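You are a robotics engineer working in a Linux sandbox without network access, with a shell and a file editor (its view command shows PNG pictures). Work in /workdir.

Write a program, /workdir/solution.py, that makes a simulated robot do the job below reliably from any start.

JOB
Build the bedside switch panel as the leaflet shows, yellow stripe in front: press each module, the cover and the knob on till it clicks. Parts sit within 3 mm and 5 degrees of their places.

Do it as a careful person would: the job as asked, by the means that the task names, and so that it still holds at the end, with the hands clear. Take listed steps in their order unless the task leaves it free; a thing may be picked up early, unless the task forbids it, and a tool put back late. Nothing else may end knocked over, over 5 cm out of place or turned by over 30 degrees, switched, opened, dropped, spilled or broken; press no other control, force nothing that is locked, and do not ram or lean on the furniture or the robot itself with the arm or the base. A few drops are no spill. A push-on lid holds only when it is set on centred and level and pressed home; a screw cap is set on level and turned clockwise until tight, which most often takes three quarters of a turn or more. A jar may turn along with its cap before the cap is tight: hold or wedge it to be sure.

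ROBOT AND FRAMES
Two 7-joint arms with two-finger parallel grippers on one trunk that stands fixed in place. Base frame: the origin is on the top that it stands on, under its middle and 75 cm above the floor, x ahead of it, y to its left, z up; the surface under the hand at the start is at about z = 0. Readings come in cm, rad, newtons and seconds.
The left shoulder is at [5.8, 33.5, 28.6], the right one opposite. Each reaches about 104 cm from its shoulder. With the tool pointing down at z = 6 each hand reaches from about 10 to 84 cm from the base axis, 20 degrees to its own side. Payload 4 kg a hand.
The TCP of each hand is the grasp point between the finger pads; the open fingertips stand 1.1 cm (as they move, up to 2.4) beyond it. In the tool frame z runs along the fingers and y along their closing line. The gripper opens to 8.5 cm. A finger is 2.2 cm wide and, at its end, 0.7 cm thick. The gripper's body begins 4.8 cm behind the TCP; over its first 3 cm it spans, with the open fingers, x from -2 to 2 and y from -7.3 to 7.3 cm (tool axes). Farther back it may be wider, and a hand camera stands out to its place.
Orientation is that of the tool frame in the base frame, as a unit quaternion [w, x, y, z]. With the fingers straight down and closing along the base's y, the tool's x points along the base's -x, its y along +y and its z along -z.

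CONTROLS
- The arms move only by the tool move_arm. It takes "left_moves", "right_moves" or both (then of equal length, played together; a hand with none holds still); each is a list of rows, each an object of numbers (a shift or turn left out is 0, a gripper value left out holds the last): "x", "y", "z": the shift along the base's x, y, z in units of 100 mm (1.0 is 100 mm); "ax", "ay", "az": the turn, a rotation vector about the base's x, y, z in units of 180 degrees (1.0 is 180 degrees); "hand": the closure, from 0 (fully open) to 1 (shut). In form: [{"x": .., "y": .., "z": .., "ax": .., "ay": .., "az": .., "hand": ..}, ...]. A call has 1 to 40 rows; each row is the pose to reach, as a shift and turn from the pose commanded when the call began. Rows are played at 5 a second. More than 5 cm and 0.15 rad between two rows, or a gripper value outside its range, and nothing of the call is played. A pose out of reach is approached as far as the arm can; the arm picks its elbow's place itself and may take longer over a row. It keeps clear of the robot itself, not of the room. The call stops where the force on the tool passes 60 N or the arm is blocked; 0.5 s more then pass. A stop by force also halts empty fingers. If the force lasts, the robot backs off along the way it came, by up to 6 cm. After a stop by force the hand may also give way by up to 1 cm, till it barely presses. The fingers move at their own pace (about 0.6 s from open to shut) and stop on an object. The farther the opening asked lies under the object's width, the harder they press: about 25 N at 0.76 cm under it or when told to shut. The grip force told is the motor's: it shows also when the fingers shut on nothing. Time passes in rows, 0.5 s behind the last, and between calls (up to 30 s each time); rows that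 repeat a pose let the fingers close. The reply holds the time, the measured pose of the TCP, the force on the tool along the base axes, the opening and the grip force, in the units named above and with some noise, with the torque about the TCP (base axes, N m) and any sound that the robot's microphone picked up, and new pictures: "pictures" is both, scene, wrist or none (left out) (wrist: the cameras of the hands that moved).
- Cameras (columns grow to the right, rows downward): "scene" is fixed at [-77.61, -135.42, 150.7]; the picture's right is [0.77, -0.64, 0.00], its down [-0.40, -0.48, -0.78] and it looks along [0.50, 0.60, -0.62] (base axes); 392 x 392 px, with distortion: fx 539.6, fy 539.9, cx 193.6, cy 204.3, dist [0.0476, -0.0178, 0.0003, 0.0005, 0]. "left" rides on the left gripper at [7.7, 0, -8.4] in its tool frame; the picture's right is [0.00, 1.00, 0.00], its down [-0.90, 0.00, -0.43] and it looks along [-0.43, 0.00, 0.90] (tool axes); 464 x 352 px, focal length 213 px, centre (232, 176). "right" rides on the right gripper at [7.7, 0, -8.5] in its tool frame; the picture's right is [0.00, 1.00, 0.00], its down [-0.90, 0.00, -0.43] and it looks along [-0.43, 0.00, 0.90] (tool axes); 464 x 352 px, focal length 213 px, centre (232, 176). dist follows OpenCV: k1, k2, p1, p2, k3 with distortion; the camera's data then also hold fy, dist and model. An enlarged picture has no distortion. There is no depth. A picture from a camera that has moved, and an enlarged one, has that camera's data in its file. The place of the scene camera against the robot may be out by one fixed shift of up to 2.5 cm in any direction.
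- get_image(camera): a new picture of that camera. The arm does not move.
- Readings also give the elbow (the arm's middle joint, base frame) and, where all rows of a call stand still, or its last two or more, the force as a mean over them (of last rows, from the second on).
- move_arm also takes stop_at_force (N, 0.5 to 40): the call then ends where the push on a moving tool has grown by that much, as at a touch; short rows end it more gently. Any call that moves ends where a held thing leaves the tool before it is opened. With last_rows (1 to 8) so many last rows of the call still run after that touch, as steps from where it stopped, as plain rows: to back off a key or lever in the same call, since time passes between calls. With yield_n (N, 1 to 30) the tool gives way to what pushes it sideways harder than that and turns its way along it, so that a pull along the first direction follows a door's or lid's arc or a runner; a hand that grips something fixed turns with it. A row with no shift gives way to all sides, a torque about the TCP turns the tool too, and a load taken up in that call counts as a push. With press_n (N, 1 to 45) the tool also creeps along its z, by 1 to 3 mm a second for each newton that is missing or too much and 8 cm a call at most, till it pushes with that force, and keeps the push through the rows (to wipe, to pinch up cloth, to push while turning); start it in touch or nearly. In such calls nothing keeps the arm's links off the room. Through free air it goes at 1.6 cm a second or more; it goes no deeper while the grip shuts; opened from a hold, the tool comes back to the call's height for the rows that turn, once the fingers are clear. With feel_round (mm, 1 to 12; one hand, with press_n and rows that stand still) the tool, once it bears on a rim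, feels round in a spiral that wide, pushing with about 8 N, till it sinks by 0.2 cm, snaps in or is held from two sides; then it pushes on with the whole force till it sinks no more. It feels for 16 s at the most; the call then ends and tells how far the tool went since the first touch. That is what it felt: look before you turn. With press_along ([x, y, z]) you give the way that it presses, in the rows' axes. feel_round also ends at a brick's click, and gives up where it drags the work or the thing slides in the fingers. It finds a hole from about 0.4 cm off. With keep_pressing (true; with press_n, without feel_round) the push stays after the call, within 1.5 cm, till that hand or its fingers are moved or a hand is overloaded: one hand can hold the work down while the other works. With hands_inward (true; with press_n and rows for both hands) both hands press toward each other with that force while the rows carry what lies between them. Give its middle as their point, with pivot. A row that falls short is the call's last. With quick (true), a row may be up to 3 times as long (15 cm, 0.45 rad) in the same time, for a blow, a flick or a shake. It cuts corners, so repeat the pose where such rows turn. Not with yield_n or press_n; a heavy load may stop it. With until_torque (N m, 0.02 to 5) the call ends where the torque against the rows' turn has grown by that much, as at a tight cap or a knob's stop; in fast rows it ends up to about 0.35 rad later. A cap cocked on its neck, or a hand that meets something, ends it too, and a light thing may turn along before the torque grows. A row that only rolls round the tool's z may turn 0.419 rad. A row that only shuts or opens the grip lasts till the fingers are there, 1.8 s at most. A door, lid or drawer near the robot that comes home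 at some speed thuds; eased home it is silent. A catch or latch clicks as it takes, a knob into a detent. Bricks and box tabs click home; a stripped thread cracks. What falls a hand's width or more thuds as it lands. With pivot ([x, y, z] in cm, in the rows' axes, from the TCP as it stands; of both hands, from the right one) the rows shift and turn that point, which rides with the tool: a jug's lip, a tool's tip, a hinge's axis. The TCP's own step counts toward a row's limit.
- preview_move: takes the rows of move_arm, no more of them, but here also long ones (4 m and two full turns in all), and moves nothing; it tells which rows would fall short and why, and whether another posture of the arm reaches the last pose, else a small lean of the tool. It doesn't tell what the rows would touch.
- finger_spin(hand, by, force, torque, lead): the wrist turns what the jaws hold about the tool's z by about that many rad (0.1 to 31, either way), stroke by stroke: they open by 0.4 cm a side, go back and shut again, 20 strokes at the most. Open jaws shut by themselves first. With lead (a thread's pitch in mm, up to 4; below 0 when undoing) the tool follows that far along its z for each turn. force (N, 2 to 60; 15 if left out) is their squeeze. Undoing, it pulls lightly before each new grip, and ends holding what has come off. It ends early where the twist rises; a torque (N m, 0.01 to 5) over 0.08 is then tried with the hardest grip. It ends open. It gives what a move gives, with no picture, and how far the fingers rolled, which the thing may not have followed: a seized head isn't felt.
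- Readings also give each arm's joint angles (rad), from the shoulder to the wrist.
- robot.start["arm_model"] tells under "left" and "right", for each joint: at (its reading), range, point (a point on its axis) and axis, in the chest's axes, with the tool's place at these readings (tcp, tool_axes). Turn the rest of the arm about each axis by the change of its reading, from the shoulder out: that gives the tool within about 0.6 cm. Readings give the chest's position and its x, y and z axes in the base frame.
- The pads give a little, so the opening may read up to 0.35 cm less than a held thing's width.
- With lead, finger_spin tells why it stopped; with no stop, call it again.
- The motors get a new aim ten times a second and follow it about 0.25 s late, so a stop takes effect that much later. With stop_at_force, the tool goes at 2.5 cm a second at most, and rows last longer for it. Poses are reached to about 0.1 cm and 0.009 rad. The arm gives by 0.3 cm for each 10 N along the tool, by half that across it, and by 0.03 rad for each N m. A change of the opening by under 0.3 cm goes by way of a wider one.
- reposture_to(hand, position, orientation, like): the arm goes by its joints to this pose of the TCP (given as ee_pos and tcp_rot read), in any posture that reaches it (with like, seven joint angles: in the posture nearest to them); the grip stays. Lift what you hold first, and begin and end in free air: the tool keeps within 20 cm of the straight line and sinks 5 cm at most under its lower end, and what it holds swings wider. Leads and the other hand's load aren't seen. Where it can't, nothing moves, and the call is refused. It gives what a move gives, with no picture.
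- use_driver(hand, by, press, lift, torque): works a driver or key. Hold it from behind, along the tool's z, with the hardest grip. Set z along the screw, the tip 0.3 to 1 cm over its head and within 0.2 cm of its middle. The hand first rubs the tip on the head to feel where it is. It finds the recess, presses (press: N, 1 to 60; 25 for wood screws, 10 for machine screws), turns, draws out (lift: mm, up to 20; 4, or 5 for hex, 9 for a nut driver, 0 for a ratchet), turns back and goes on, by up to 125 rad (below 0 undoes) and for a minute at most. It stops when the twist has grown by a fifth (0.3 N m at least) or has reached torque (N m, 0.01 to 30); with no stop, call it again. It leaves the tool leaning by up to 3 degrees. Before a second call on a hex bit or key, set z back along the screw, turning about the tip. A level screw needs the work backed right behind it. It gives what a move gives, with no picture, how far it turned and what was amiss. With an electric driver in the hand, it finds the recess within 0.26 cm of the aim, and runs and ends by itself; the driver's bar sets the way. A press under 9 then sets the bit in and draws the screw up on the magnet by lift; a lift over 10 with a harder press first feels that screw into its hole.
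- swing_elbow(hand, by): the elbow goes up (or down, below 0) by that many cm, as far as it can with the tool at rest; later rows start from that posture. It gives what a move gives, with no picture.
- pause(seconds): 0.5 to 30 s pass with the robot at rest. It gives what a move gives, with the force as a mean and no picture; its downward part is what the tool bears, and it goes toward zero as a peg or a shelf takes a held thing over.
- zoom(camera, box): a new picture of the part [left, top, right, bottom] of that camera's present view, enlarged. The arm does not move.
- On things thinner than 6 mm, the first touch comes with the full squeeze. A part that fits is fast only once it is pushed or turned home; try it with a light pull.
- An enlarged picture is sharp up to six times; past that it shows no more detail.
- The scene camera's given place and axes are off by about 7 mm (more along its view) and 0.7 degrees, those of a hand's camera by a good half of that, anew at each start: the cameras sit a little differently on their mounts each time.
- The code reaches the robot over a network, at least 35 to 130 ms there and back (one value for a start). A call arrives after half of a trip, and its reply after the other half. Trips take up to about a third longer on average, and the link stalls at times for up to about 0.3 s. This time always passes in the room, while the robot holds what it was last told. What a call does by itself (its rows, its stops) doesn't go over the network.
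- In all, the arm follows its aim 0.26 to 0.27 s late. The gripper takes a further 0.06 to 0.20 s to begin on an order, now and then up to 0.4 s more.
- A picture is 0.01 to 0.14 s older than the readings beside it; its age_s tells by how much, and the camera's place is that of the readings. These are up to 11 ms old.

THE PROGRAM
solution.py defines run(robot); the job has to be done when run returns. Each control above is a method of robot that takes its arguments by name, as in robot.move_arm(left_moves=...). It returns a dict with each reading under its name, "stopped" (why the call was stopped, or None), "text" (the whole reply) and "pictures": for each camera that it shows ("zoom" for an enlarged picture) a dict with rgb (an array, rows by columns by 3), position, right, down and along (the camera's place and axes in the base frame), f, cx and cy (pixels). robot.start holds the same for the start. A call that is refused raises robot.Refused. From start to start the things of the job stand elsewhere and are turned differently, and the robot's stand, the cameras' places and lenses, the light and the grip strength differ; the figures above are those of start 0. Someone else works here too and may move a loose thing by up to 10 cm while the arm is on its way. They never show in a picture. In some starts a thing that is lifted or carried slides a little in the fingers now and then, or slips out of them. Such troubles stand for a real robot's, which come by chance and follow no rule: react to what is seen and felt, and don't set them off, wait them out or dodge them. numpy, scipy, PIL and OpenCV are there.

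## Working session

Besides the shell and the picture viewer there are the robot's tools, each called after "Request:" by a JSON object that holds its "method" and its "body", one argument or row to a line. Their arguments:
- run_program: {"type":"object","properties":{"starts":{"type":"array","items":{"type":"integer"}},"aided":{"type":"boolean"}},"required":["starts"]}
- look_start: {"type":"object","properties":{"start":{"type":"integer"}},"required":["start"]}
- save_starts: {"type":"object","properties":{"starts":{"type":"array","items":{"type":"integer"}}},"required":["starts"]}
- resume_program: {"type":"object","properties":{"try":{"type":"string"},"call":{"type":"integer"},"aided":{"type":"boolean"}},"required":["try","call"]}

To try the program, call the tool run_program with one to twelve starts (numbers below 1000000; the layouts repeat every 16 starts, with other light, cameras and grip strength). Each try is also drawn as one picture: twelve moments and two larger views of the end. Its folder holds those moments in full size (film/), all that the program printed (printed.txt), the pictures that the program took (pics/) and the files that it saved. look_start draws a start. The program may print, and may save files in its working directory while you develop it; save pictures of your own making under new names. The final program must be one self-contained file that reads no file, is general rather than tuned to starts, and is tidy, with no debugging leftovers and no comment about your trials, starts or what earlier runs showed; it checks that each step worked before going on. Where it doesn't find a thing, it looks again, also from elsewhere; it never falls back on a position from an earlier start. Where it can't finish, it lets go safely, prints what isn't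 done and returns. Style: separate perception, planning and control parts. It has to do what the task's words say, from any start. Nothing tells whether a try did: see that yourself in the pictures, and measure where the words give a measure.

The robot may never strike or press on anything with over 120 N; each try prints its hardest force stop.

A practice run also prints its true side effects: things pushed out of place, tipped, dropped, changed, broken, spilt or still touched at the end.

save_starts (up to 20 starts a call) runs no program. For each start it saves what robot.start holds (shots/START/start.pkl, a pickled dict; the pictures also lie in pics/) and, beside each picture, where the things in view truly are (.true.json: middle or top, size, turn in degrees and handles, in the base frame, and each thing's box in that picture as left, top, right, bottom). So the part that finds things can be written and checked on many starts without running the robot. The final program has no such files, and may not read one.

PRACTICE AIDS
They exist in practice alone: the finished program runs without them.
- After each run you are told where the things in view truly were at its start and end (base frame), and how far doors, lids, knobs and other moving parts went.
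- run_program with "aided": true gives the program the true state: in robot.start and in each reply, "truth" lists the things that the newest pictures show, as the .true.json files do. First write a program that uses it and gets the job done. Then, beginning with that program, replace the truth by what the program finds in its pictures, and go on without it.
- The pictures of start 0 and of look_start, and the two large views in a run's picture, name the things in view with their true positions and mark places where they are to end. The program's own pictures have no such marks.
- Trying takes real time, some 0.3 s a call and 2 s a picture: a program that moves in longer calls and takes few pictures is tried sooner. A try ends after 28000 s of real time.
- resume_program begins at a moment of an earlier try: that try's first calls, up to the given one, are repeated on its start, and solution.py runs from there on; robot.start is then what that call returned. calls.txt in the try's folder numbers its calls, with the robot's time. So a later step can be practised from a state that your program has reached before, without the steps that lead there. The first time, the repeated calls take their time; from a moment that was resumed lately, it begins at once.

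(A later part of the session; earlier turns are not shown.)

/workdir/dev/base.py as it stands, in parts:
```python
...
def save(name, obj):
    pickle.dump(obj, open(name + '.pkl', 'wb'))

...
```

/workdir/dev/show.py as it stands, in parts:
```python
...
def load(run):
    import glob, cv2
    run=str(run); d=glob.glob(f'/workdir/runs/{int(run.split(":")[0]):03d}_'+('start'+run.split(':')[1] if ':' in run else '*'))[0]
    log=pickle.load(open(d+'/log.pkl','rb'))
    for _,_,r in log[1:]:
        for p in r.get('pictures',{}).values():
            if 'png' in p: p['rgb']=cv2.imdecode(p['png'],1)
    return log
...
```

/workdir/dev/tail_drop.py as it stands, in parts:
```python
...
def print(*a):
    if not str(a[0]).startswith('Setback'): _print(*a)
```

Request:
{"method": "run_program", "body": {
  "starts": [7008,7009,7010,7011,7012,7013,7014,7015,7016,7017,7018,7019]
}}

```text
start 7008: the program ran to its end; ended at 415 s after 206 calls; force stops 0; side effects: none; picture: runs/024_start7008/film.png
truly, at the start (base frame, cm): switch frame middle [24.6, -0.2, 1.8], turned -91.0 degrees; fan module middle [22.0, 22.0, 3.0], turned -90.0 degrees; light module middle [31.0, 19.0, 2.6], turned -90.0 degrees; light module middle [22.0, 32.0, 2.6], turned -90.0 degrees; privacy module middle [29.3, 31.0, 2.6], turned -52.0 degrees; charger module middle [29.5, 24.6, 2.5], turned 158.0 degrees; three pin module middle [22.0, -22.0, 2.5], turned -90.0 degrees; fan knob middle [22.0, -32.0, 1.6], turned -90.0 degrees; cover plate middle [31.0, -27.0, 2.1], turned -90.0 degrees; kettle switch middle [47.8, 18.4, 19.7], turned to 0.0 degrees (shut 0.0, open 14.0); kettle lid middle [48.4, 28.6, 19.2], turned to -0.0 degrees (shut 0.0, open 80.0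); switch panel leaflet middle [51.2, -27.7, 13.3], turned -90.0 degrees; kettle middle [48.2, 25.8, 10.8], turned -93.0 degrees; kettle base middle [48.3, 28.5, 1.2], turned -93.0 degrees; spare socket switch middle [64.1, -45.3, 6.4], turned to 0.0 degrees (shut 0.0, open 14.0); cover board middle [26.5, -27.0, 0.8], turned -90.0 degrees
truly, at the end (base frame, cm): switch frame middle [24.5, -0.2, 1.8], turned -91.0 degrees; fan module middle [24.7, 6.5, 3.5], turned -91.0 degrees; light module middle [24.6, 3.1, 3.1], turned -91.0 degrees; light module middle [24.5, 0.9, 3.1], turned -91.0 degrees; privacy module middle [24.5, -1.4, 3.2], turned -91.0 degrees; charger module middle [24.5, -3.6, 3.0], turned 89.0 degrees; three pin module middle [24.4, -7.0, 3.0], turned -91.0 degrees; fan knob middle [24.7, 6.5, 5.4], turned -91.0 degrees; cover plate middle [24.5, -0.2, 4.0], turned -91.0 degrees; kettle lid middle [48.4, 28.6, 19.2], turned to -0.0 degrees (shut 0.0, open 80.0); spray trigger middle [44.8, 57.4, 16.7], turned to -0.0 degrees (shut 0.0, open 20.0); hair dryer middle [46.0, 72.4, 41.8], turned -89.0 degrees; kettle switch middle [47.8, 18.4, 19.7], turned to 0.0 degrees (shut 0.0, open 14.0); lid middle [53.5, -62.0, 21.0], turned -80.0 degrees; coiled cord middle [42.3, 74.1, 26.4]; switch panel leaflet middle [51.2, -27.7, 13.3], turned -90.0 degrees
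truly, parts that move: kettle switch turns from 0 (shut) to 14 (open) degrees: 0 at the start, 0 to 0 on the way, 0 at the end; kettle lid turns from 0 (shut) to 80 (open) degrees: -0 at the start, -0 to -0 on the way, -0 at the end; spare socket switch turns from 0 (shut) to 14 (open) degrees: 0 at the start, 0 to 0 on the way, 0 at the end; spray trigger turns from 0 (shut) to 20 (open) degrees: -0 at the start, -0 to -0 on the way, -0 at the end; middle desk drawer slides from 0 (shut) to 350 (open) mm: 0 at the start, 0 to 0 on the way, 0 at the end; left desk drawer slides from 0 (shut) to 350 (open) mm: 0 at the start, 0 to 0 on the way, 0 at the end
The panel is built.

start 7009: the program ran to its end; ended at 568 s after 265 calls; force stops 0; side effects: none; picture: runs/024_start7009/film.png
truly, at the start (base frame, cm): switch frame middle [19.2, 8.8, 1.8], turned -85.0 degrees; fan module middle [18.1, 32.9, 3.0], turned -166.0 degrees; light module middle [26.0, 29.0, 2.6], turned -90.0 degrees; light module middle [17.0, 42.0, 2.6], turned -90.0 degrees; privacy module middle [26.0, 42.0, 2.6], turned -90.0 degrees; charger module middle [26.0, 35.5, 2.5], turned -90.0 degrees; three pin module middle [17.0, -12.0, 2.5], turned -90.0 degrees; fan knob middle [17.0, -22.0, 1.6], turned -90.0 degrees; cover plate middle [26.0, -17.0, 2.1], turned -90.0 degrees; kettle lid middle [43.4, 38.6, 19.2], turned to -0.0 degrees (shut 0.0, open 80.0); kettle switch middle [42.8, 28.4, 19.7], turned to 0.0 degrees (shut 0.0, open 14.0); kettle middle [43.2, 35.8, 10.8], turned -93.0 degrees; switch panel leaflet middle [44.3, -17.4, 13.3], turned -92.0 degrees; kettle base middle [43.4, 38.5, 1.2], turned -93.0 degrees; glass middle [35.5, 54.4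, 5.0], turned -70.0 degrees; kettle cord middle [54.2, 25.6, 0.4]
truly, at the end (base frame, cm): switch frame middle [19.2, 8.8, 1.8], turned -85.0 degrees; fan module middle [18.6, 15.5, 3.5], turned -85.0 degrees; light module middle [18.9, 12.2, 3.1], turned -84.0 degrees; light module middle [19.1, 9.9, 3.1], turned -84.0 degrees; privacy module middle [19.3, 7.7, 3.2], turned -85.0 degrees; charger module middle [19.5, 5.5, 3.0], turned 95.0 degrees; three pin module middle [19.8, 2.1, 3.0], turned -84.0 degrees; fan knob middle [18.6, 15.5, 5.4], turned -84.0 degrees; cover plate middle [19.2, 8.8, 4.0], turned -85.0 degrees; kettle lid middle [43.4, 38.6, 19.2], turned to -0.0 degrees (shut 0.0, open 80.0); lid middle [48.5, -52.0, 21.0], turned -80.0 degrees; kettle switch middle [42.8, 28.4, 19.7], turned to 0.0 degrees (shut 0.0, open 14.0); lid middle [48.0, -63.0, 21.0], turned -110.0 degrees; kettle middle [43.2, 35.8, 10.8], turned -93.0 degrees; still water bottle middle [48.5, -52.0, 10.7], turned -80.0 degrees; switch panel leaflet middle [44.3, -17.4, 13.3], turned -92.0 degrees
truly, parts that move: kettle lid turns from 0 (shut) to 80 (open) degrees: -0 at the start, -0 to -0 on the way, -0 at the end; kettle switch turns from 0 (shut) to 14 (open) degrees: 0 at the start, 0 to 0 on the way, 0 at the end; middle desk drawer slides from 0 (shut) to 350 (open) mm: 0 at the start, 0 to 0 on the way, 0 at the end
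Setback: the light module does not go in.
Setback: the knob does not go in.
The panel is built.

start 7010: the program ran to its end; ended at 418 s after 209 calls; force stops 0; side effects: none; picture: runs/024_start7010/film.png
truly, at the start (base frame, cm): switch frame middle [24.7, -0.3, 1.8], turned -93.0 degrees; fan module middle [22.0, 22.0, 3.0], turned -90.0 degrees; light module middle [31.0, 19.0, 2.6], turned -90.0 degrees; light module middle [22.4, 31.0, 2.6], turned -147.0 degrees; privacy module middle [31.0, 32.0, 2.6], turned -90.0 degrees; charger module middle [31.8, 25.4, 2.5], turned 149.0 degrees; three pin module middle [22.0, -22.0, 2.5], turned -90.0 degrees; fan knob middle [22.0, -32.0, 1.6], turned -90.0 degrees; cover plate middle [31.0, -27.0, 2.1], turned -90.0 degrees; kettle switch middle [47.8, 18.4, 19.7], turned to 0.0 degrees (shut 0.0, open 14.0); kettle lid middle [48.4, 28.6, 19.2], turned to -0.0 degrees (shut 0.0, open 80.0); kettle middle [48.2, 25.8, 10.8], turned -93.0 degrees; switch panel leaflet middle [51.2, -27.5, 13.3], turned -90.0 degrees; kettle base middle [48.4, 28.5, 1.2], turned -93.0 degrees; kettle cord middle [59.2, 15.6, 0.4]; module board middle [26.5, 25.5, 0.4], turned -90.0 degrees
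truly, at the end (base frame, cm): switch frame middle [24.7, -0.3, 1.8], turned -93.0 degrees; fan module middle [25.0, 6.5, 3.5], turned -93.0 degrees; light module middle [24.9, 3.1, 3.1], turned -92.0 degrees; light module middle [24.8, 0.8, 3.1], turned -92.0 degrees; privacy module middle [24.6, -1.4, 3.2], turned -93.0 degrees; charger module middle [24.6, -3.7, 3.0], turned 87.0 degrees; three pin module middle [24.4, -7.0, 3.0], turned -93.0 degrees; fan knob middle [25.0, 6.5, 5.4], turned -92.0 degrees; cover plate middle [24.7, -0.3, 4.0], turned -93.0 degrees; kettle lid middle [48.4, 28.6, 19.2], turned to -0.0 degrees (shut 0.0, open 80.0); hair dryer middle [46.0, 72.4, 41.8], turned -89.0 degrees; kettle switch middle [47.8, 18.4, 19.7], turned to 0.0 degrees (shut 0.0, open 14.0); lid middle [53.5, -62.0, 21.0], turned -80.0 degrees; coiled cord middle [42.4, 74.1, 26.4]; switch panel leaflet middle [51.2, -27.5, 13.3], turned -90.0 degrees; kettle middle [48.2, 25.8, 10.8], turned -93.0 degrees
truly, parts that move: kettle switch turns from 0 (shut) to 14 (open) degrees: 0 at the start, 0 to 0 on the way, 0 at the end; kettle lid turns from 0 (shut) to 80 (open) degrees: -0 at the start, -0 to -0 on the way, -0 at the end; middle desk drawer slides from 0 (shut) to 350 (open) mm: 0 at the start, 0 to 0 on the way, 0 at the end; left desk drawer slides from 0 (shut) to 350 (open) mm: 0 at the start, 0 to 0 on the way, 0 at the end
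The panel is built.

start 7011: the program ran to its end; ended at 451 s after 230 calls; force stops 0; side effects: none; picture: runs/024_start7011/film.png
truly, at the start (base frame, cm): switch frame middle [23.7, 5.6, 1.8], turned -164.0 degrees; fan module middle [22.0, 32.0, 3.0], turned -90.0 degrees; light module middle [31.0, 29.0, 2.6], turned -90.0 degrees; light module middle [22.0, 42.0, 2.6], turned -90.0 degrees; privacy module middle [29.5, 41.2, 2.6], turned -63.0 degrees; charger module middle [31.0, 35.5, 2.5], turned -90.0 degrees; three pin module middle [22.0, -12.0, 2.5], turned -90.0 degrees; fan knob middle [22.0, -22.0, 1.6], turned -90.0 degrees; cover plate middle [31.0, -17.0, 2.1], turned -90.0 degrees; kettle lid middle [48.4, 38.6, 19.2], turned to -0.0 degrees (shut 0.0, open 80.0); kettle switch middle [47.8, 28.4, 19.7], turned to 0.0 degrees (shut 0.0, open 14.0); spray trigger middle [43.7, 69.3, 16.7], turned to -0.0 degrees (shut 0.0, open 20.0); kettle middle [48.2, 35.8, 10.8], turned -93.0 degrees; glass middle [40.5, 54.4, 5.0], turned -70.0 degrees; kettle plug middle [67.9, 51.0, 7.0], turned -90.0 degrees; kettle socket switch middle [69.1, 54.9, 7.5], turned to 14.0 degrees (shut 0.0, open 14.0)
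truly, at the end (base frame, cm): switch frame middle [23.5, 11.3, 1.8], turned -90.0 degrees; fan module middle [23.5, 18.0, 3.5], turned -90.0 degrees; light module middle [23.5, 14.6, 3.1], turned -90.0 degrees; light module middle [23.5, 12.4, 3.1], turned -90.0 degrees; privacy module middle [23.5, 10.1, 3.1], turned -91.0 degrees; charger module middle [23.5, 7.9, 3.0], turned -90.0 degrees; three pin module middle [23.5, 4.5, 3.0], turned -90.0 degrees; fan knob middle [23.5, 18.0, 5.4], turned -90.0 degrees; cover plate middle [23.5, 11.3, 4.0], turned -90.0 degrees; kettle lid middle [48.4, 38.6, 19.2], turned to -0.0 degrees (shut 0.0, open 80.0); kettle switch middle [47.8, 28.4, 19.7], turned to 0.0 degrees (shut 0.0, open 14.0); lid middle [53.5, -52.0, 21.0], turned -80.0 degrees; lid middle [53.0, -63.0, 21.0], turned -110.0 degrees; kettle middle [48.2, 35.8, 10.8], turned -93.0 degrees; still water bottle middle [53.5, -52.0, 10.7], turned -80.0 degrees; spray trigger middle [43.7, 69.3, 16.7], turned to -0.0 degrees (shut 0.0, open 20.0)
truly, parts that move: kettle lid turns from 0 (shut) to 80 (open) degrees: -0 at the start, -0 to -0 on the way, -0 at the end; kettle switch turns from 0 (shut) to 14 (open) degrees: 0 at the start, 0 to 0 on the way, 0 at the end; spray trigger turns from 0 (shut) to 20 (open) degrees: -0 at the start, -0 to -0 on the way, -0 at the end; kettle socket switch turns from 0 (shut) to 14 (open) degrees: 14 at the start, 14 to 14 on the way, 14 at the end; middle desk drawer slides from 0 (shut) to 350 (open) mm: 0 at the start, 0 to 0 on the way, 0 at the end; left desk drawer slides from 0 (shut) to 350 (open) mm: 0 at the start, 0 to 0 on the way, 0 at the end
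Setback: the knob does not go in.
The panel is built.

start 7012: the program ran to its end; ended at 537 s after 267 calls; force stops 0; side effects: none; picture: runs/024_start7012/film.png
truly, at the start (base frame, cm): switch frame middle [20.7, -5.8, 1.8], turned -91.0 degrees; fan module middle [17.0, 17.0, 3.0], turned -90.0 degrees; light module middle [25.1, 15.7, 2.6], turned 12.0 degrees; light module middle [17.0, 27.0, 2.6], turned -90.0 degrees; privacy module middle [26.0, 27.0, 2.6], turned -90.0 degrees; charger module middle [24.5, 22.0, 2.5], turned 137.0 degrees; three pin module middle [17.5, -26.8, 2.5], turned -88.0 degrees; fan knob middle [17.9, -36.8, 1.6], turned -88.0 degrees; cover plate middle [26.7, -31.5, 2.1], turned -88.0 degrees; kettle switch middle [42.8, 13.4, 19.7], turned to 0.0 degrees (shut 0.0, open 14.0); switch panel leaflet middle [44.1, -32.0, 13.3], turned -89.0 degrees; kettle lid middle [43.4, 23.6, 19.2], turned to -0.0 degrees (shut 0.0, open 80.0); kettle middle [43.2, 20.8, 10.8], turned -93.0 degrees; kettle cord middle [54.2, 10.6, 0.4]; kettle base middle [43.4, 23.5, 1.2], turned -93.0 degrees; cover board middle [22.2, -31.7, 0.8], turned -88.0 degrees
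truly, at the end (base frame, cm): switch frame middle [20.1, -1.6, 1.8], turned -89.0 degrees; fan module middle [20.1, 5.1, 3.5], turned -89.0 degrees; light module middle [20.1, 1.7, 3.1], turned -89.0 degrees; light module middle [20.1, -0.5, 3.1], turned -90.0 degrees; privacy module middle [20.2, -2.8, 3.1], turned -89.0 degrees; charger module middle [20.2, -5.0, 3.0], turned 91.0 degrees; three pin module middle [20.2, -8.4, 3.0], turned -89.0 degrees; fan knob middle [20.1, 5.1, 5.4], turned -87.0 degrees; cover plate middle [20.1, -1.6, 4.0], turned -89.0 degrees; hair dryer middle [41.0, 67.4, 41.8], turned -89.0 degrees; kettle lid middle [43.4, 23.6, 19.2], turned to -0.0 degrees (shut 0.0, open 80.0); coiled cord middle [37.3, 69.1, 26.4]; lid middle [48.5, -67.0, 21.0], turned -80.0 degrees; kettle switch middle [42.8, 13.4, 19.7], turned to 0.0 degrees (shut 0.0, open 14.0); switch panel leaflet middle [44.1, -32.0, 13.3], turned -89.0 degrees; glass middle [35.5, 39.4, 5.0], turned -70.0 degrees
truly, parts that move: kettle switch turns from 0 (shut) to 14 (open) degrees: 0 at the start, 0 to 0 on the way, 0 at the end; kettle lid turns from 0 (shut) to 80 (open) degrees: -0 at the start, -0 to -0 on the way, -0 at the end; spray trigger turns from 0 (shut) to 20 (open) degrees: -0 at the start, -0 to -0 on the way, -0 at the end; middle desk drawer slides from 0 (shut) to 350 (open) mm: 0 at the start, 0 to 0 on the way, 0 at the end; left desk drawer slides from 0 (shut) to 350 (open) mm: 0 at the start, 0 to 0 on the way, 0 at the end
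Setback: the privacy module does not go in.
Setback: the frame is no longer where it was.
Setback: the left arm has no way.
Setback: the cover does not go in.
Setback: the knob does not go in.
The panel is built.

start 7013: the program ran to its end; ended at 470 s after 220 calls; force stops 0; side effects: none; picture: runs/024_start7013/film.png
truly, at the start (base frame, cm): switch frame middle [23.9, -5.5, 1.8], turned 180.0 degrees; fan module middle [17.0, 17.0, 3.0], turned -90.0 degrees; light module middle [25.8, 15.9, 2.6], turned -90.0 degrees; light module middle [17.0, 27.0, 2.6], turned -90.0 degrees; privacy module middle [26.0, 27.0, 2.6], turned -90.0 degrees; charger module middle [24.7, 21.0, 2.5], turned -45.0 degrees; three pin module middle [17.6, -26.4, 2.5], turned -88.0 degrees; fan knob middle [17.9, -36.4, 1.6], turned -88.0 degrees; cover plate middle [26.8, -31.2, 2.1], turned -88.0 degrees; kettle switch middle [42.8, 13.4, 19.7], turned to 0.0 degrees (shut 0.0, open 14.0); kettle lid middle [43.4, 23.6, 19.2], turned to -0.0 degrees (shut 0.0, open 80.0); switch panel leaflet middle [46.2, -32.5, 13.3], turned -90.0 degrees; kettle middle [43.2, 20.8, 10.8], turned -93.0 degrees; kettle cord middle [54.2, 10.6, 0.4]; kettle base middle [43.4, 23.5, 1.2], turned -93.0 degrees; cover board middle [22.3, -31.3, 0.8], turned -88.0 degrees
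truly, at the end (base frame, cm): switch frame middle [22.4, -4.0, 1.8], turned -90.0 degrees; fan module middle [22.5, 2.7, 3.5], turned -91.0 degrees; light module middle [22.5, -0.7, 3.1], turned -89.0 degrees; light module middle [22.4, -2.9, 3.2], turned -90.0 degrees; privacy module middle [22.4, -5.2, 3.1], turned -91.0 degrees; charger module middle [22.4, -7.4, 3.0], turned -90.0 degrees; three pin module middle [22.4, -10.8, 3.0], turned -90.0 degrees; fan knob middle [22.5, 2.7, 5.4], turned -90.0 degrees; cover plate middle [22.4, -4.0, 4.0], turned -91.0 degrees; hair dryer middle [41.0, 67.4, 41.8], turned -89.0 degrees; kettle lid middle [43.4, 23.6, 19.2], turned to -0.0 degrees (shut 0.0, open 80.0); spray trigger middle [44.2, 52.4, 16.7], turned to -0.0 degrees (shut 0.0, open 20.0); coiled cord middle [37.3, 69.1, 26.4]; lid middle [48.5, -67.0, 21.0], turned -80.0 degrees; kettle switch middle [42.8, 13.4, 19.7], turned to 0.0 degrees (shut 0.0, open 14.0); switch panel leaflet middle [46.2, -32.5, 13.3], turned -90.0 degrees
truly, parts that move: kettle switch turns from 0 (shut) to 14 (open) degrees: 0 at the start, 0 to 0 on the way, 0 at the end; kettle lid turns from 0 (shut) to 80 (open) degrees: -0 at the start, -0 to -0 on the way, -0 at the end; spray trigger turns from 0 (shut) to 20 (open) degrees: -0 at the start, -0 to -0 on the way, -0 at the end; middle desk drawer slides from 0 (shut) to 350 (open) mm: 0 at the start, 0 to 0 on the way, 0 at the end; left desk drawer slides from 0 (shut) to 350 (open) mm: 0 at the start, 0 to 0 on the way, 0 at the end
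The panel is built.

start 7014: the program ran to its end; ended at 498 s after 254 calls; force stops 0; side effects: none; picture: runs/024_start7014/film.png
truly, at the start (base frame, cm): switch frame middle [21.0, 0.0, 1.8], turned -90.0 degrees; fan module middle [17.0, 22.0, 3.0], turned -90.0 degrees; light module middle [26.0, 19.0, 2.6], turned -90.0 degrees; light module middle [17.0, 32.0, 2.6], turned -90.0 degrees; privacy module middle [26.0, 32.0, 2.6], turned -90.0 degrees; charger module middle [26.0, 25.5, 2.5], turned -90.0 degrees; three pin module middle [17.0, -22.0, 2.5], turned -90.0 degrees; fan knob middle [17.0, -32.0, 1.6], turned -90.0 degrees; cover plate middle [26.0, -27.0, 2.1], turned -90.0 degrees; kettle switch middle [42.8, 18.4, 19.7], turned to 0.0 degrees (shut 0.0, open 14.0); kettle lid middle [43.4, 28.6, 19.2], turned to -0.0 degrees (shut 0.0, open 80.0); kettle middle [43.2, 25.8, 10.8], turned -93.0 degrees; switch panel leaflet middle [46.2, -27.5, 13.3], turned -90.0 degrees; kettle base middle [43.3, 28.5, 1.2], turned -93.0 degrees; kettle cord middle [54.2, 15.6, 0.4]; glass middle [35.5, 44.4, 5.0], turned -70.0 degrees
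truly, at the end (base frame, cm): switch frame middle [21.0, 0.0, 1.8], turned -90.0 degrees; fan module middle [21.0, 6.8, 3.5], turned -90.0 degrees; light module middle [21.0, 3.4, 3.1], turned -90.0 degrees; light module middle [21.0, 1.1, 3.1], turned -90.0 degrees; privacy module middle [21.0, -1.1, 3.1], turned -90.0 degrees; charger module middle [21.0, -3.4, 3.0], turned -89.0 degrees; three pin module middle [21.0, -6.7, 3.0], turned -90.0 degrees; fan knob middle [21.0, 6.8, 5.4], turned -91.0 degrees; cover plate middle [21.0, 0.0, 4.0], turned -90.0 degrees; kettle lid middle [43.4, 28.6, 19.2], turned to -0.0 degrees (shut 0.0, open 80.0); hair dryer middle [41.0, 72.4, 41.8], turned -89.0 degrees; lid middle [48.5, -62.0, 21.0], turned -80.0 degrees; kettle switch middle [42.8, 18.4, 19.7], turned to 0.0 degrees (shut 0.0, open 14.0); spray trigger middle [43.7, 58.9, 16.7], turned to -0.0 degrees (shut 0.0, open 20.0); switch panel leaflet middle [46.2, -27.5, 13.3], turned -90.0 degrees; coiled cord middle [37.3, 74.1, 26.4]
truly, parts that move: kettle switch turns from 0 (shut) to 14 (open) degrees: 0 at the start, 0 to 0 on the way, 0 at the end; kettle lid turns from 0 (shut) to 80 (open) degrees: -0 at the start, -0 to -0 on the way, -0 at the end; spray trigger turns from 0 (shut) to 20 (open) degrees: -0 at the start, -0 to -0 on the way, -0 at the end; middle desk drawer slides from 0 (shut) to 350 (open) mm: 0 at the start, 0 to 0 on the way, 0 at the end; left desk drawer slides from 0 (shut) to 350 (open) mm: 0 at the start, 0 to 0 on the way, 0 at the end
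Setback: the privacy module is no longer where it was.
Setback: the charger module does not go in.
Setback: the knob does not go in.
The panel is built.

start 7015: the program ran to its end; ended at 514 s after 247 calls; force stops 0; side effects: none; picture: runs/024_start7015/film.png
truly, at the start (base frame, cm): switch frame middle [24.5, -10.7, 1.8], turned -91.0 degrees; fan module middle [23.1, 14.0, 3.0], turned -80.0 degrees; light module middle [31.0, 9.0, 2.6], turned -90.0 degrees; light module middle [21.2, 21.4, 2.6], turned -178.0 degrees; privacy module middle [30.0, 22.5, 2.6], turned -49.0 degrees; charger module middle [29.7, 14.9, 2.5], turned -62.0 degrees; three pin module middle [22.0, -32.0, 2.5], turned -90.0 degrees; fan knob middle [22.0, -42.0, 1.6], turned -90.0 degrees; cover plate middle [31.0, -37.0, 2.1], turned -90.0 degrees; kettle switch middle [47.8, 8.4, 19.7], turned to 0.0 degrees (shut 0.0, open 14.0); switch panel leaflet middle [47.7, -36.7, 13.3], turned -88.0 degrees; kettle lid middle [48.4, 18.6, 19.2], turned to -0.0 degrees (shut 0.0, open 80.0); sugar pot middle [42.5, -64.5, 2.1], turned -90.0 degrees; still water bottle middle [53.5, -72.0, 10.7], turned -80.0 degrees; mug middle [26.0, -54.5, 4.3], turned -125.0 degrees; kettle middle [48.2, 15.8, 10.8], turned -93.0 degrees
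truly, at the end (base frame, cm): switch frame middle [24.5, -10.7, 1.8], turned -91.0 degrees; fan module middle [24.7, -4.0, 3.5], turned -91.0 degrees; light module middle [24.6, -7.3, 3.1], turned -92.0 degrees; light module middle [24.5, -9.6, 3.1], turned -91.0 degrees; privacy module middle [24.5, -11.8, 3.1], turned -91.0 degrees; charger module middle [24.5, -14.1, 3.0], turned -91.0 degrees; three pin module middle [24.4, -17.4, 3.0], turned -91.0 degrees; fan knob middle [24.7, -4.0, 5.4], turned -121.0 degrees; cover plate middle [24.5, -10.7, 4.0], turned -91.0 degrees; coiled cord middle [42.3, 64.1, 26.4]; spray trigger middle [49.1, 49.4, 16.7], turned to -0.0 degrees (shut 0.0, open 20.0); kettle lid middle [48.4, 18.6, 19.2], turned to -0.0 degrees (shut 0.0, open 80.0); switch panel leaflet middle [47.7, -36.7, 13.3], turned -88.0 degrees; spray bottle middle [46.9, 49.0, 10.3], turned -168.0 degrees; kettle switch middle [47.8, 8.4, 19.7], turned to 0.0 degrees (shut 0.0, open 14.0); glass middle [40.5, 34.4, 5.0], turned -70.0 degrees
truly, parts that move: kettle switch turns from 0 (shut) to 14 (open) degrees: 0 at the start, 0 to 0 on the way, 0 at the end; kettle lid turns from 0 (shut) to 80 (open) degrees: -0 at the start, -0 to -0 on the way, -0 at the end; spray trigger turns from 0 (shut) to 20 (open) degrees: -0 at the start, -0 to -0 on the way, -0 at the end; middle desk drawer slides from 0 (shut) to 350 (open) mm: 0 at the start, 0 to 0 on the way, 0 at the end; left desk drawer slides from 0 (shut) to 350 (open) mm: 0 at the start, 0 to 0 on the way, 0 at the end
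Setback: the privacy module is no longer where it was.
Setback: the privacy module does not go in.
Setback: the cover does not go in.
The panel is built.

start 7016: the program ran to its end; ended at 456 s after 221 calls; force stops 0; side effects: none; picture: runs/024_start7016/film.png
truly, at the start (base frame, cm): switch frame middle [21.6, -1.9, 1.8], turned -172.0 degrees; fan module middle [23.3, 28.7, 3.0], turned -163.0 degrees; light module middle [31.0, 24.0, 2.6], turned -90.0 degrees; light module middle [21.6, 35.6, 2.6], turned 22.0 degrees; privacy module middle [29.3, 37.8, 2.6], turned -157.0 degrees; charger module middle [29.8, 29.2, 2.5], turned 34.0 degrees; three pin module middle [22.0, -17.0, 2.5], turned -90.0 degrees; fan knob middle [22.0, -27.0, 1.6], turned -90.0 degrees; cover plate middle [31.0, -22.0, 2.1], turned -90.0 degrees; kettle switch middle [47.8, 23.4, 19.7], turned to 0.0 degrees (shut 0.0, open 14.0); kettle lid middle [48.4, 33.6, 19.2], turned to -0.0 degrees (shut 0.0, open 80.0); switch panel leaflet middle [51.2, -22.5, 13.3], turned -90.0 degrees; kettle middle [48.2, 30.8, 10.8], turned -93.0 degrees; kettle base middle [48.4, 33.5, 1.2], turned -93.0 degrees; cover board middle [26.5, -22.0, 0.8], turned -90.0 degrees; kettle cord middle [59.2, 20.6, 0.4]
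truly, at the end (base frame, cm): switch frame middle [21.3, 5.0, 1.8], turned -90.0 degrees; fan module middle [21.3, 11.7, 3.5], turned -90.0 degrees; light module middle [21.3, 8.4, 3.1], turned -90.0 degrees; light module middle [21.3, 6.1, 3.1], turned -90.0 degrees; privacy module middle [21.3, 3.9, 3.1], turned -90.0 degrees; charger module middle [21.3, 1.6, 3.0], turned 90.0 degrees; three pin module middle [21.2, -1.8, 3.0], turned -91.0 degrees; fan knob middle [21.3, 11.7, 5.4], turned -90.0 degrees; cover plate middle [21.3, 5.0, 4.0], turned -90.0 degrees; kettle lid middle [48.4, 33.6, 19.2], turned to -0.0 degrees (shut 0.0, open 80.0); kettle switch middle [47.8, 23.4, 19.7], turned to 0.0 degrees (shut 0.0, open 14.0); lid middle [53.5, -57.0, 21.0], turned -80.0 degrees; lid middle [53.0, -68.0, 21.0], turned -110.0 degrees; kettle middle [48.2, 30.8, 10.8], turned -93.0 degrees; still water bottle middle [53.5, -57.0, 10.7], turned -80.0 degrees; switch panel leaflet middle [51.2, -22.5, 13.3], turned -90.0 degrees
truly, parts that move: kettle switch turns from 0 (shut) to 14 (open) degrees: 0 at the start, 0 to 0 on the way, 0 at the end; kettle lid turns from 0 (shut) to 80 (open) degrees: -0 at the start, -0 to -0 on the way, -0 at the end; middle desk drawer slides from 0 (shut) to 350 (open) mm: 0 at the start, 0 to 0 on the way, 0 at the end
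Setback: the fan module does not go in.
The panel is built.

start 7017: the program ran to its end; ended at 510 s after 249 calls; force stops 0; side effects: none; picture: runs/024_start7017/film.png
truly, at the start (base frame, cm): switch frame middle [27.0, 4.0, 1.8], turned 10.0 degrees; fan module middle [23.3, 25.9, 3.0], turned -176.0 degrees; light module middle [31.0, 24.0, 2.6], turned -90.0 degrees; light module middle [22.0, 37.0, 2.6], turned -90.0 degrees; privacy module middle [31.0, 37.0, 2.6], turned -90.0 degrees; charger module middle [31.0, 30.5, 2.5], turned -90.0 degrees; three pin module middle [22.0, -17.0, 2.5], turned -90.0 degrees; fan knob middle [22.0, -27.0, 1.6], turned -90.0 degrees; cover plate middle [31.0, -22.0, 2.1], turned -90.0 degrees; kettle lid middle [48.4, 33.6, 19.2], turned to -0.0 degrees (shut 0.0, open 80.0); kettle switch middle [47.8, 23.4, 19.7], turned to 0.0 degrees (shut 0.0, open 14.0); kettle middle [48.2, 30.8, 10.8], turned -93.0 degrees; switch panel leaflet middle [51.2, -22.5, 13.3], turned -90.0 degrees; kettle base middle [48.4, 33.5, 1.2], turned -93.0 degrees; glass middle [40.5, 49.4, 5.0], turned -70.0 degrees; kettle cord middle [59.2, 20.6, 0.4]
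truly, at the end (base frame, cm): switch frame middle [26.7, 9.3, 1.8], turned -89.0 degrees; fan module middle [26.7, 16.0, 3.5], turned -89.0 degrees; light module middle [26.7, 12.7, 3.1], turned -89.0 degrees; light module middle [26.8, 10.4, 3.1], turned -89.0 degrees; privacy module middle [26.8, 8.2, 3.1], turned -90.0 degrees; charger module middle [26.8, 5.9, 3.0], turned -90.0 degrees; three pin module middle [26.8, 2.5, 3.0], turned -89.0 degrees; fan knob middle [26.7, 16.0, 5.4], turned -91.0 degrees; cover plate middle [26.7, 9.3, 4.0], turned -89.0 degrees; kettle lid middle [48.4, 33.6, 19.2], turned to -0.0 degrees (shut 0.0, open 80.0); kettle switch middle [47.8, 23.4, 19.7], turned to 0.0 degrees (shut 0.0, open 14.0); lid middle [53.5, -57.0, 21.0], turned -80.0 degrees; lid middle [53.0, -68.0, 21.0], turned -110.0 degrees; kettle middle [48.2, 30.8, 10.8], turned -93.0 degrees; switch panel leaflet middle [51.2, -22.5, 13.3], turned -90.0 degrees; still water bottle middle [53.5, -57.0, 10.7], turned -80.0 degrees
truly, parts that move: kettle lid turns from 0 (shut) to 80 (open) degrees: -0 at the start, -0 to -0 on the way, -0 at the end; kettle switch turns from 0 (shut) to 14 (open) degrees: 0 at the start, 0 to 0 on the way, 0 at the end; middle desk drawer slides from 0 (shut) to 350 (open) mm: 0 at the start, 0 to 0 on the way, 0 at the end
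Setback: the frame is no longer where it was.
Setback: the knob does not go in.
The panel is built.

start 7018: the program ran to its end; ended at 440 s after 218 calls; force stops 0; side effects: none; picture: runs/024_start7018/film.png
truly, at the start (base frame, cm): switch frame middle [12.6, 1.0, 1.8], turned -87.0 degrees; fan module middle [22.0, 22.0, 3.0], turned -90.0 degrees; light module middle [31.0, 19.0, 2.6], turned -90.0 degrees; light module middle [20.8, 30.4, 2.6], turned 163.0 degrees; privacy module middle [31.0, 32.0, 2.6], turned -90.0 degrees; charger module middle [30.3, 26.9, 2.5], turned 121.0 degrees; three pin module middle [22.0, -22.0, 2.5], turned -90.0 degrees; fan knob middle [22.0, -32.0, 1.6], turned -90.0 degrees; cover plate middle [31.0, -27.0, 2.1], turned -90.0 degrees; kettle switch middle [47.8, 18.4, 19.7], turned to 0.0 degrees (shut 0.0, open 14.0); kettle lid middle [48.4, 28.6, 19.2], turned to -0.0 degrees (shut 0.0, open 80.0); kettle middle [48.2, 25.8, 10.8], turned -93.0 degrees; switch panel leaflet middle [49.8, -27.3, 13.3], turned -91.0 degrees; kettle base middle [48.4, 28.5, 1.2], turned -93.0 degrees; kettle cord middle [59.2, 15.6, 0.4]; kettle plug middle [67.9, 40.9, 7.0], turned -90.0 degrees
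truly, at the end (base frame, cm): switch frame middle [21.4, 0.5, 1.8], turned -90.0 degrees; fan module middle [21.3, 7.2, 3.5], turned -89.0 degrees; light module middle [21.4, 3.9, 3.1], turned -89.0 degrees; light module middle [21.4, 1.6, 3.1], turned -89.0 degrees; privacy module middle [21.4, -0.6, 3.1], turned -90.0 degrees; charger module middle [21.4, -2.9, 3.0], turned 90.0 degrees; three pin module middle [21.4, -6.3, 3.0], turned -90.0 degrees; fan knob middle [21.3, 7.2, 5.4], turned -90.0 degrees; cover plate middle [21.4, 0.5, 4.0], turned -90.0 degrees; kettle lid middle [48.4, 28.6, 19.2], turned to -0.0 degrees (shut 0.0, open 80.0); hair dryer middle [46.0, 72.4, 41.8], turned -89.0 degrees; kettle switch middle [47.8, 18.4, 19.7], turned to 0.0 degrees (shut 0.0, open 14.0); lid middle [53.5, -62.0, 21.0], turned -80.0 degrees; coiled cord middle [42.4, 74.1, 26.4]; switch panel leaflet middle [49.8, -27.3, 13.3], turned -91.0 degrees; kettle middle [48.2, 25.8, 10.8], turned -93.0 degrees
truly, parts that move: kettle switch turns from 0 (shut) to 14 (open) degrees: 0 at the start, 0 to 0 on the way, 0 at the end; kettle lid turns from 0 (shut) to 80 (open) degrees: -0 at the start, -0 to -0 on the way, -0 at the end; middle desk drawer slides from 0 (shut) to 350 (open) mm: 0 at the start, 0 to 0 on the way, 0 at the end; left desk drawer slides from 0 (shut) to 350 (open) mm: 0 at the start, 0 to 0 on the way, 0 at the end
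The panel is built.

start 7019: the program ran to its end; ended at 447 s after 231 calls; force stops 0; side effects: none; picture: runs/024_start7019/film.png
truly, at the start (base frame, cm): switch frame middle [18.9, 8.9, 1.8], turned 176.0 degrees; fan module middle [22.0, 32.0, 3.0], turned -90.0 degrees; light module middle [31.0, 29.0, 2.6], turned -90.0 degrees; light module middle [22.0, 42.0, 2.6], turned -90.0 degrees; privacy module middle [29.2, 41.8, 2.6], turned -69.0 degrees; charger module middle [31.0, 35.5, 2.5], turned -90.0 degrees; three pin module middle [22.0, -12.0, 2.5], turned -90.0 degrees; fan knob middle [22.0, -22.0, 1.6], turned -90.0 degrees; cover plate middle [31.0, -17.0, 2.1], turned -90.0 degrees; kettle lid middle [48.4, 38.6, 19.2], turned to -0.0 degrees (shut 0.0, open 80.0); kettle switch middle [47.8, 28.4, 19.7], turned to 0.0 degrees (shut 0.0, open 14.0); kettle middle [48.2, 35.8, 10.8], turned -93.0 degrees; spray trigger middle [52.6, 65.9, 16.7], turned to -0.0 degrees (shut 0.0, open 20.0); kettle base middle [48.4, 38.5, 1.2], turned -93.0 degrees; kettle plug middle [67.9, 50.9, 7.0], turned -90.0 degrees; glass middle [40.5, 54.4, 5.0], turned -70.0 degrees
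truly, at the end (base frame, cm): switch frame middle [23.5, 10.1, 1.8], turned -90.0 degrees; fan module middle [23.5, 16.8, 3.5], turned -90.0 degrees; light module middle [23.5, 13.4, 3.1], turned -90.0 degrees; light module middle [23.5, 11.2, 3.1], turned -90.0 degrees; privacy module middle [23.5, 8.9, 3.1], turned -91.0 degrees; charger module middle [23.4, 6.7, 3.0], turned -90.0 degrees; three pin module middle [23.4, 3.3, 3.0], turned -90.0 degrees; fan knob middle [23.5, 16.8, 5.4], turned -90.0 degrees; cover plate middle [23.5, 10.1, 4.0], turned -91.0 degrees; kettle lid middle [48.4, 38.6, 19.2], turned to -0.0 degrees (shut 0.0, open 80.0); kettle switch middle [47.8, 28.4, 19.7], turned to 0.0 degrees (shut 0.0, open 14.0); lid middle [53.5, -52.0, 21.0], turned -80.0 degrees; lid middle [53.0, -63.0, 21.0], turned -110.0 degrees; kettle middle [48.2, 35.8, 10.8], turned -93.0 degrees; spray trigger middle [52.6, 65.9, 16.7], turned to -0.0 degrees (shut 0.0, open 20.0); still water bottle middle [53.5, -52.0, 10.7], turned -80.0 degrees
truly, parts that move: kettle lid turns from 0 (shut) to 80 (open) degrees: -0 at the start, -0 to -0 on the way, -0 at the end; kettle switch turns from 0 (shut) to 14 (open) degrees: 0 at the start, 0 to 0 on the way, 0 at the end; spray trigger turns from 0 (shut) to 20 (open) degrees: -0 at the start, -0 to -0 on the way, -0 at the end; middle desk drawer slides from 0 (shut) to 350 (open) mm: 0 at the start, 0 to 0 on the way, 0 at the end; left desk drawer slides from 0 (shut) to 350 (open) mm: 0 at the start, 0 to 0 on the way, 0 at the end
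Setback: the fingers met something at the frame.
Setback: the frame has moved.
Setback: the light module does not go in.
The panel is built.
```

```bash
cd /workdir/dev; cat > chk.py <<'EOF'
import sys, math
# per line: start, then x y z turn for frame, fan, light, light, privacy, charger, three pin, knob, cover
SL=[-6.75,-3.375,-1.125,1.125,3.375,6.75,-6.75,0]; ZS=[3.48,3.1,3.1,3.14,3.0,3.0,5.4,4.0]; SYM=[360,360,360,360,180,360,None,180]
for ln in sys.stdin:
    v=list(map(float,ln.split())); s=int(v[0]); v=[v[1+4*i:5+4*i] for i in range(9)]
    fx,fy,_,fh=v[0]; c,sn=math.cos(math.radians(fh)),math.sin(math.radians(fh))
    p=v[1:]; 
    if math.hypot(p[1][0]-fx-SL[1]*c,p[1][1]-fy-SL[1]*sn)>1: p[1],p[2]=p[2],p[1]
    d=[math.dist(q[:3],(fx+a*c,fy+a*sn,z)) for q,a,z in zip(p,SL,ZS)]
    t=[abs((q[3]-fh+m/2)%m-m/2) for q,m in zip(p,SYM) if m]
    print(s,'frame turn',fh,'worst mm %.1f'%(10*max(d)),'worst deg',max(t),'knob vs frame',p[6][3]-fh)
EOF
python3 chk.py <<'EOF'
7008 24.5 -0.2 1.8 -91 24.7 6.5 3.5 -91 24.6 3.1 3.1 -91 24.5 0.9 3.1 -91 24.5 -1.4 3.2 -91 24.5 -3.6 3.0 89 24.4 -7.0 3.0 -91 24.7 6.5 5.4 -91 24.5 -0.2 4.0 -91
7009 19.2 8.8 1.8 -85 18.6 15.5 3.5 -85 18.9 12.2 3.1 -84 19.1 9.9 3.1 -84 19.3 7.7 3.2 -85 19.5 5.5 3.0 95 19.8 2.1 3.0 -84 18.6 15.5 5.4 -84 19.2 8.8 4.0 -85
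7010 24.7 -0.3 1.8 -93 25.0 6.5 3.5 -93 24.9 3.1 3.1 -92 24.8 0.8 3.1 -92 24.6 -1.4 3.2 -93 24.6 -3.7 3.0 87 24.4 -7.0 3.0 -93 25.0 6.5 5.4 -92 24.7 -0.3 4.0 -93
7011 23.5 11.3 1.8 -90 23.5 18.0 3.5 -90 23.5 14.6 3.1 -90 23.5 12.4 3.1 -90 23.5 10.1 3.1 -91 23.5 7.9 3.0 -90 23.5 4.5 3.0 -90 23.5 18.0 5.4 -90 23.5 11.3 4.0 -90
7012 20.1 -1.6 1.8 -89 20.1 5.1 3.5 -89 20.1 1.7 3.1 -89 20.1 -0.5 3.1 -90 20.2 -2.8 3.1 -89 20.2 -5.0 3.0 91 20.2 -8.4 3.0 -89 20.1 5.1 5.4 -87 20.1 -1.6 4.0 -89
7013 22.4 -4.0 1.8 -90 22.5 2.7 3.5 -91 22.5 -0.7 3.1 -89 22.4 -2.9 3.2 -90 22.4 -5.2 3.1 -91 22.4 -7.4 3.0 -90 22.4 -10.8 3.0 -90 22.5 2.7 5.4 -90 22.4 -4.0 4.0 -91
7014 21.0 0.0 1.8 -90 21.0 6.8 3.5 -90 21.0 3.4 3.1 -90 21.0 1.1 3.1 -90 21.0 -1.1 3.1 -90 21.0 -3.4 3.0 -89 21.0 -6.7 3.0 -90 21.0 6.8 5.4 -91 21.0 0.0 4.0 -90
7015 24.5 -10.7 1.8 -91 24.7 -4.0 3.5 -91 24.6 -7.3 3.1 -92 24.5 -9.6 3.1 -91 24.5 -11.8 3.1 -91 24.5 -14.1 3.0 -91 24.4 -17.4 3.0 -91 24.7 -4.0 5.4 -121 24.5 -10.7 4.0 -91
7016 21.3 5.0 1.8 -90 21.3 11.7 3.5 -90 21.3 8.4 3.1 -90 21.3 6.1 3.1 -90 21.3 3.9 3.1 -90 21.3 1.6 3.0 90 21.2 -1.8 3.0 -91 21.3 11.7 5.4 -90 21.3 5.0 4.0 -90
7017 26.7 9.3 1.8 -89 26.7 16.0 3.5 -89 26.7 12.7 3.1 -89 26.8 10.4 3.1 -89 26.8 8.2 3.1 -90 26.8 5.9 3.0 -90 26.8 2.5 3.0 -89 26.7 16.0 5.4 -91 26.7 9.3 4.0 -89
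7018 21.4 0.5 1.8 -90 21.3 7.2 3.5 -89 21.4 3.9 3.1 -89 21.4 1.6 3.1 -89 21.4 -0.6 3.1 -90 21.4 -2.9 3.0 90 21.4 -6.3 3.0 -90 21.3 7.2 5.4 -90 21.4 0.5 4.0 -90
7019 23.5 10.1 1.8 -90 23.5 16.8 3.5 -90 23.5 13.4 3.1 -90 23.5 11.2 3.1 -90 23.5 8.9 3.1 -91 23.4 6.7 3.0 -90 23.4 3.3 3.0 -90 23.5 16.8 5.4 -90 23.5 10.1 4.0 -91
EOF
ls ../runs/024_start7015 ../runs/024_start7015/film; ls ../runs/024_start7015/pics | tail -4; grep -c . ../runs/024_start7015/calls.txt; sed -n '100,104p' ../runs/024_start7015/calls.txt | cut -c1-250
```

```text
7008 frame turn -91.0 worst mm 1.0 worst deg 0.0 knob vs frame 0.0
7009 frame turn -85.0 worst mm 0.6 worst deg 1.0 knob vs frame 1.0
7010 frame turn -93.0 worst mm 0.8 worst deg 1.0 knob vs frame 1.0
7011 frame turn -90.0 worst mm 0.9 worst deg 1.0 knob vs frame 0.0
7012 frame turn -89.0 worst mm 1.3 worst deg 1.0 knob vs frame 2.0
7013 frame turn -90.0 worst mm 1.3 worst deg 1.0 knob vs frame 0.0
7014 frame turn -90.0 worst mm 0.5 worst deg 1.0 knob vs frame -1.0
7015 frame turn -91.0 worst mm 1.0 worst deg 1.0 knob vs frame -30.0
7016 frame turn -90.0 worst mm 1.1 worst deg 1.0 knob vs frame 0.0
7017 frame turn -89.0 worst mm 1.3 worst deg 1.0 knob vs frame -2.0
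7018 frame turn -90.0 worst mm 1.1 worst deg 1.0 knob vs frame 0.0
7019 frame turn -90.0 worst mm 1.1 worst deg 1.0 knob vs frame 0.0
../runs/024_start7015:
calls.txt
film
film.png
pics
printed.txt
solution.py

../runs/024_start7015/film:
00_0s.png
01_28s.png
02_52s.png
03_84s.png
04_120s.png
05_152s.png
06_181s.png
07_230s.png
08_290s.png
09_360s.png
10_431s.png
11_514s.png
284_zoom.json
284_zoom.png
285_zoom.json
285_zoom.png
247
100 231.6 s move_arm
101 235.0 s move_arm
102 236.6 s move_arm
103 238.2 s move_arm
104 240.2 s move_arm
```

View /workdir/runs/024_start7015/film.png

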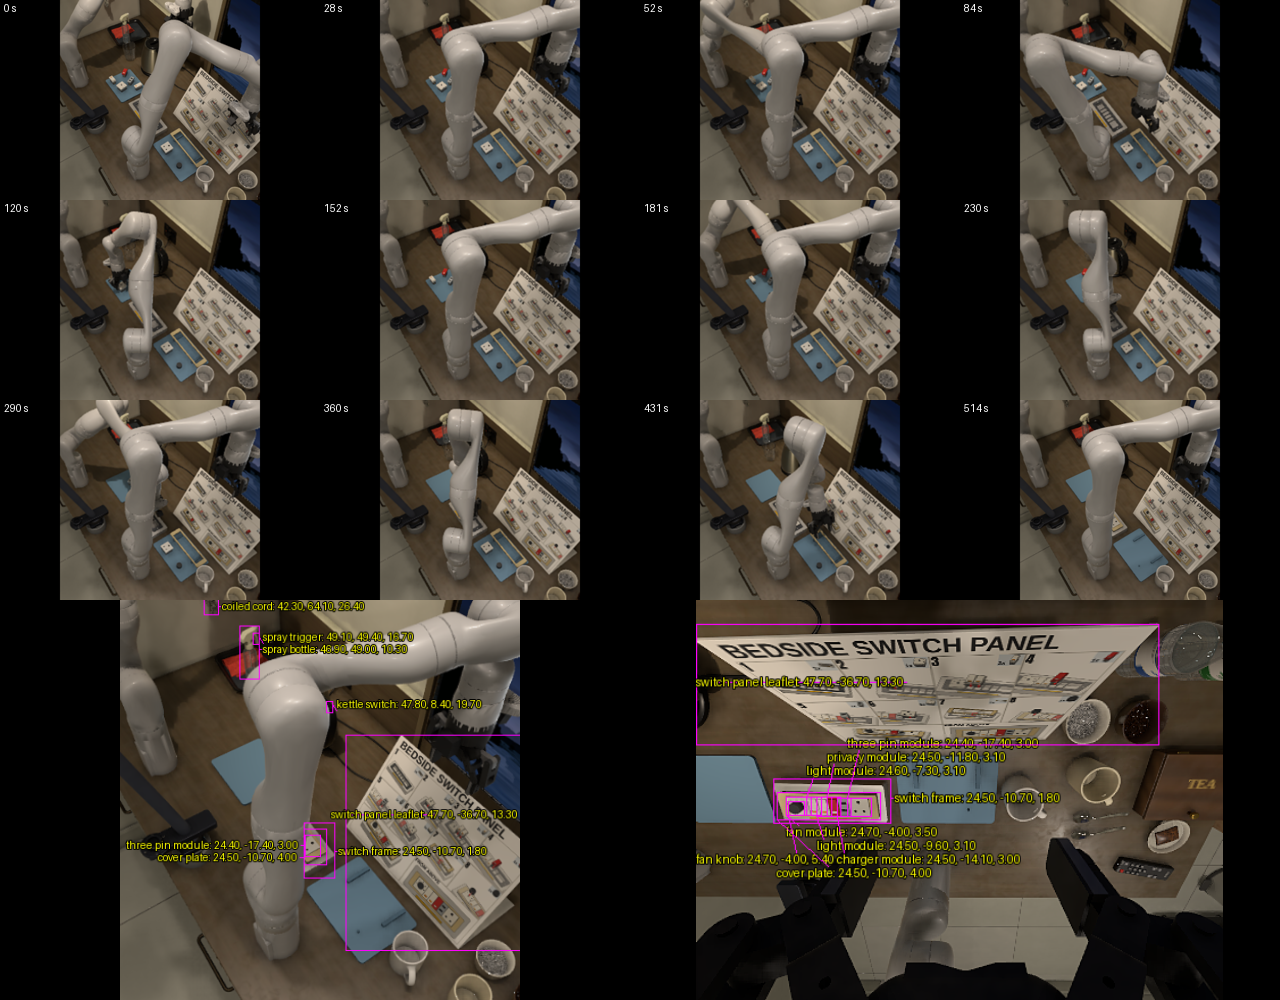

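```bash
cd /workdir; cmp solution.py runs/024_start7015/solution.py && echo same; ls runs/024_start7015/pics | grep png | tail -14 | tr '\n' ' '; python3 - <<'EOF'
import glob, json
from PIL import Image
fs=sorted(glob.glob('runs/024_start7015/pics/*.png'))[-6:]
ims=[Image.open(f).convert('RGB') for f in fs]
w,h=ims[0].size
o=Image.new('RGB',(3*w,2*h))
for i,im in enumerate(ims): o.paste(im.resize((w,h)),((i%3)*w,(i//3)*h))
o.save('/tmp/knob7015.png'); print(fs,o.size)
for f in sorted(glob.glob('shots/0/pics/*.true.json')+glob.glob('shots/0/*.true.json'))[:3]:
    d=json.load(open(f)); d=d if isinstance(d,list) else d.get('things',d)
    for t in d:
        if 'knob' in str(t.get('name','')) or 'charger' in str(t.get('name','')): print(f,t)
EOF
```

```text
same
243_zoom.png 244_zoom.png 249_zoom.png 250_zoom.png 260_zoom.png 261_zoom.png 266_zoom.png 269_zoom.png 273_zoom.png 274_zoom.png 276_zoom.png 277_zoom.png 284_zoom.png 285_zoom.png ['runs/024_start7015/pics/273_zoom.png', 'runs/024_start7015/pics/274_zoom.png', 'runs/024_start7015/pics/276_zoom.png', 'runs/024_start7015/pics/277_zoom.png', 'runs/024_start7015/pics/284_zoom.png', 'runs/024_start7015/pics/285_zoom.png'] (1392, 704)
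shots/0/pics/000_left.true.json {'name': 'charger module', 'centre': [29.5, 24.6, 2.5], 'size': [2.2, 4.5, 3.3], 'yaw': 158.0, 'tilt': 0, 'foot_top_z': [0.8, 4.1]}
shots/0/pics/000_left.true.json {'name': 'fan knob', 'centre': [22.0, -32.0, 1.6], 'size': [2.6, 2.6, 1.6], 'yaw': -90.0, 'tilt': 0, 'foot_top_z': [0.8, 2.4]}
shots/0/pics/000_right.true.json {'name': 'charger module', 'centre': [29.5, 24.6, 2.5], 'size': [2.2, 4.5, 3.3], 'yaw': 158.0, 'tilt': 0, 'foot_top_z': [0.8, 4.1]}
shots/0/pics/000_right.true.json {'name': 'fan knob', 'centre': [22.0, -32.0, 1.6], 'size': [2.6, 2.6, 1.6], 'yaw': -90.0, 'tilt': 0, 'foot_top_z': [0.8, 2.4]}
shots/0/pics/000_scene.true.json {'name': 'charger module', 'centre': [29.5, 24.6, 2.5], 'size': [2.2, 4.5, 3.3], 'yaw': 158.0, 'tilt': 0, 'foot_top_z': [0.8, 4.1], 'box': [144, 189, 152, 201]}
shots/0/pics/000_scene.true.json {'name': 'fan knob', 'centre': [22.0, -32.0, 1.6], 'size': [2.6, 2.6, 1.6], 'yaw': -90.0, 'tilt': 0, 'foot_top_z': [0.8, 2.4], 'box': [216, 271, 223, 279]}
```

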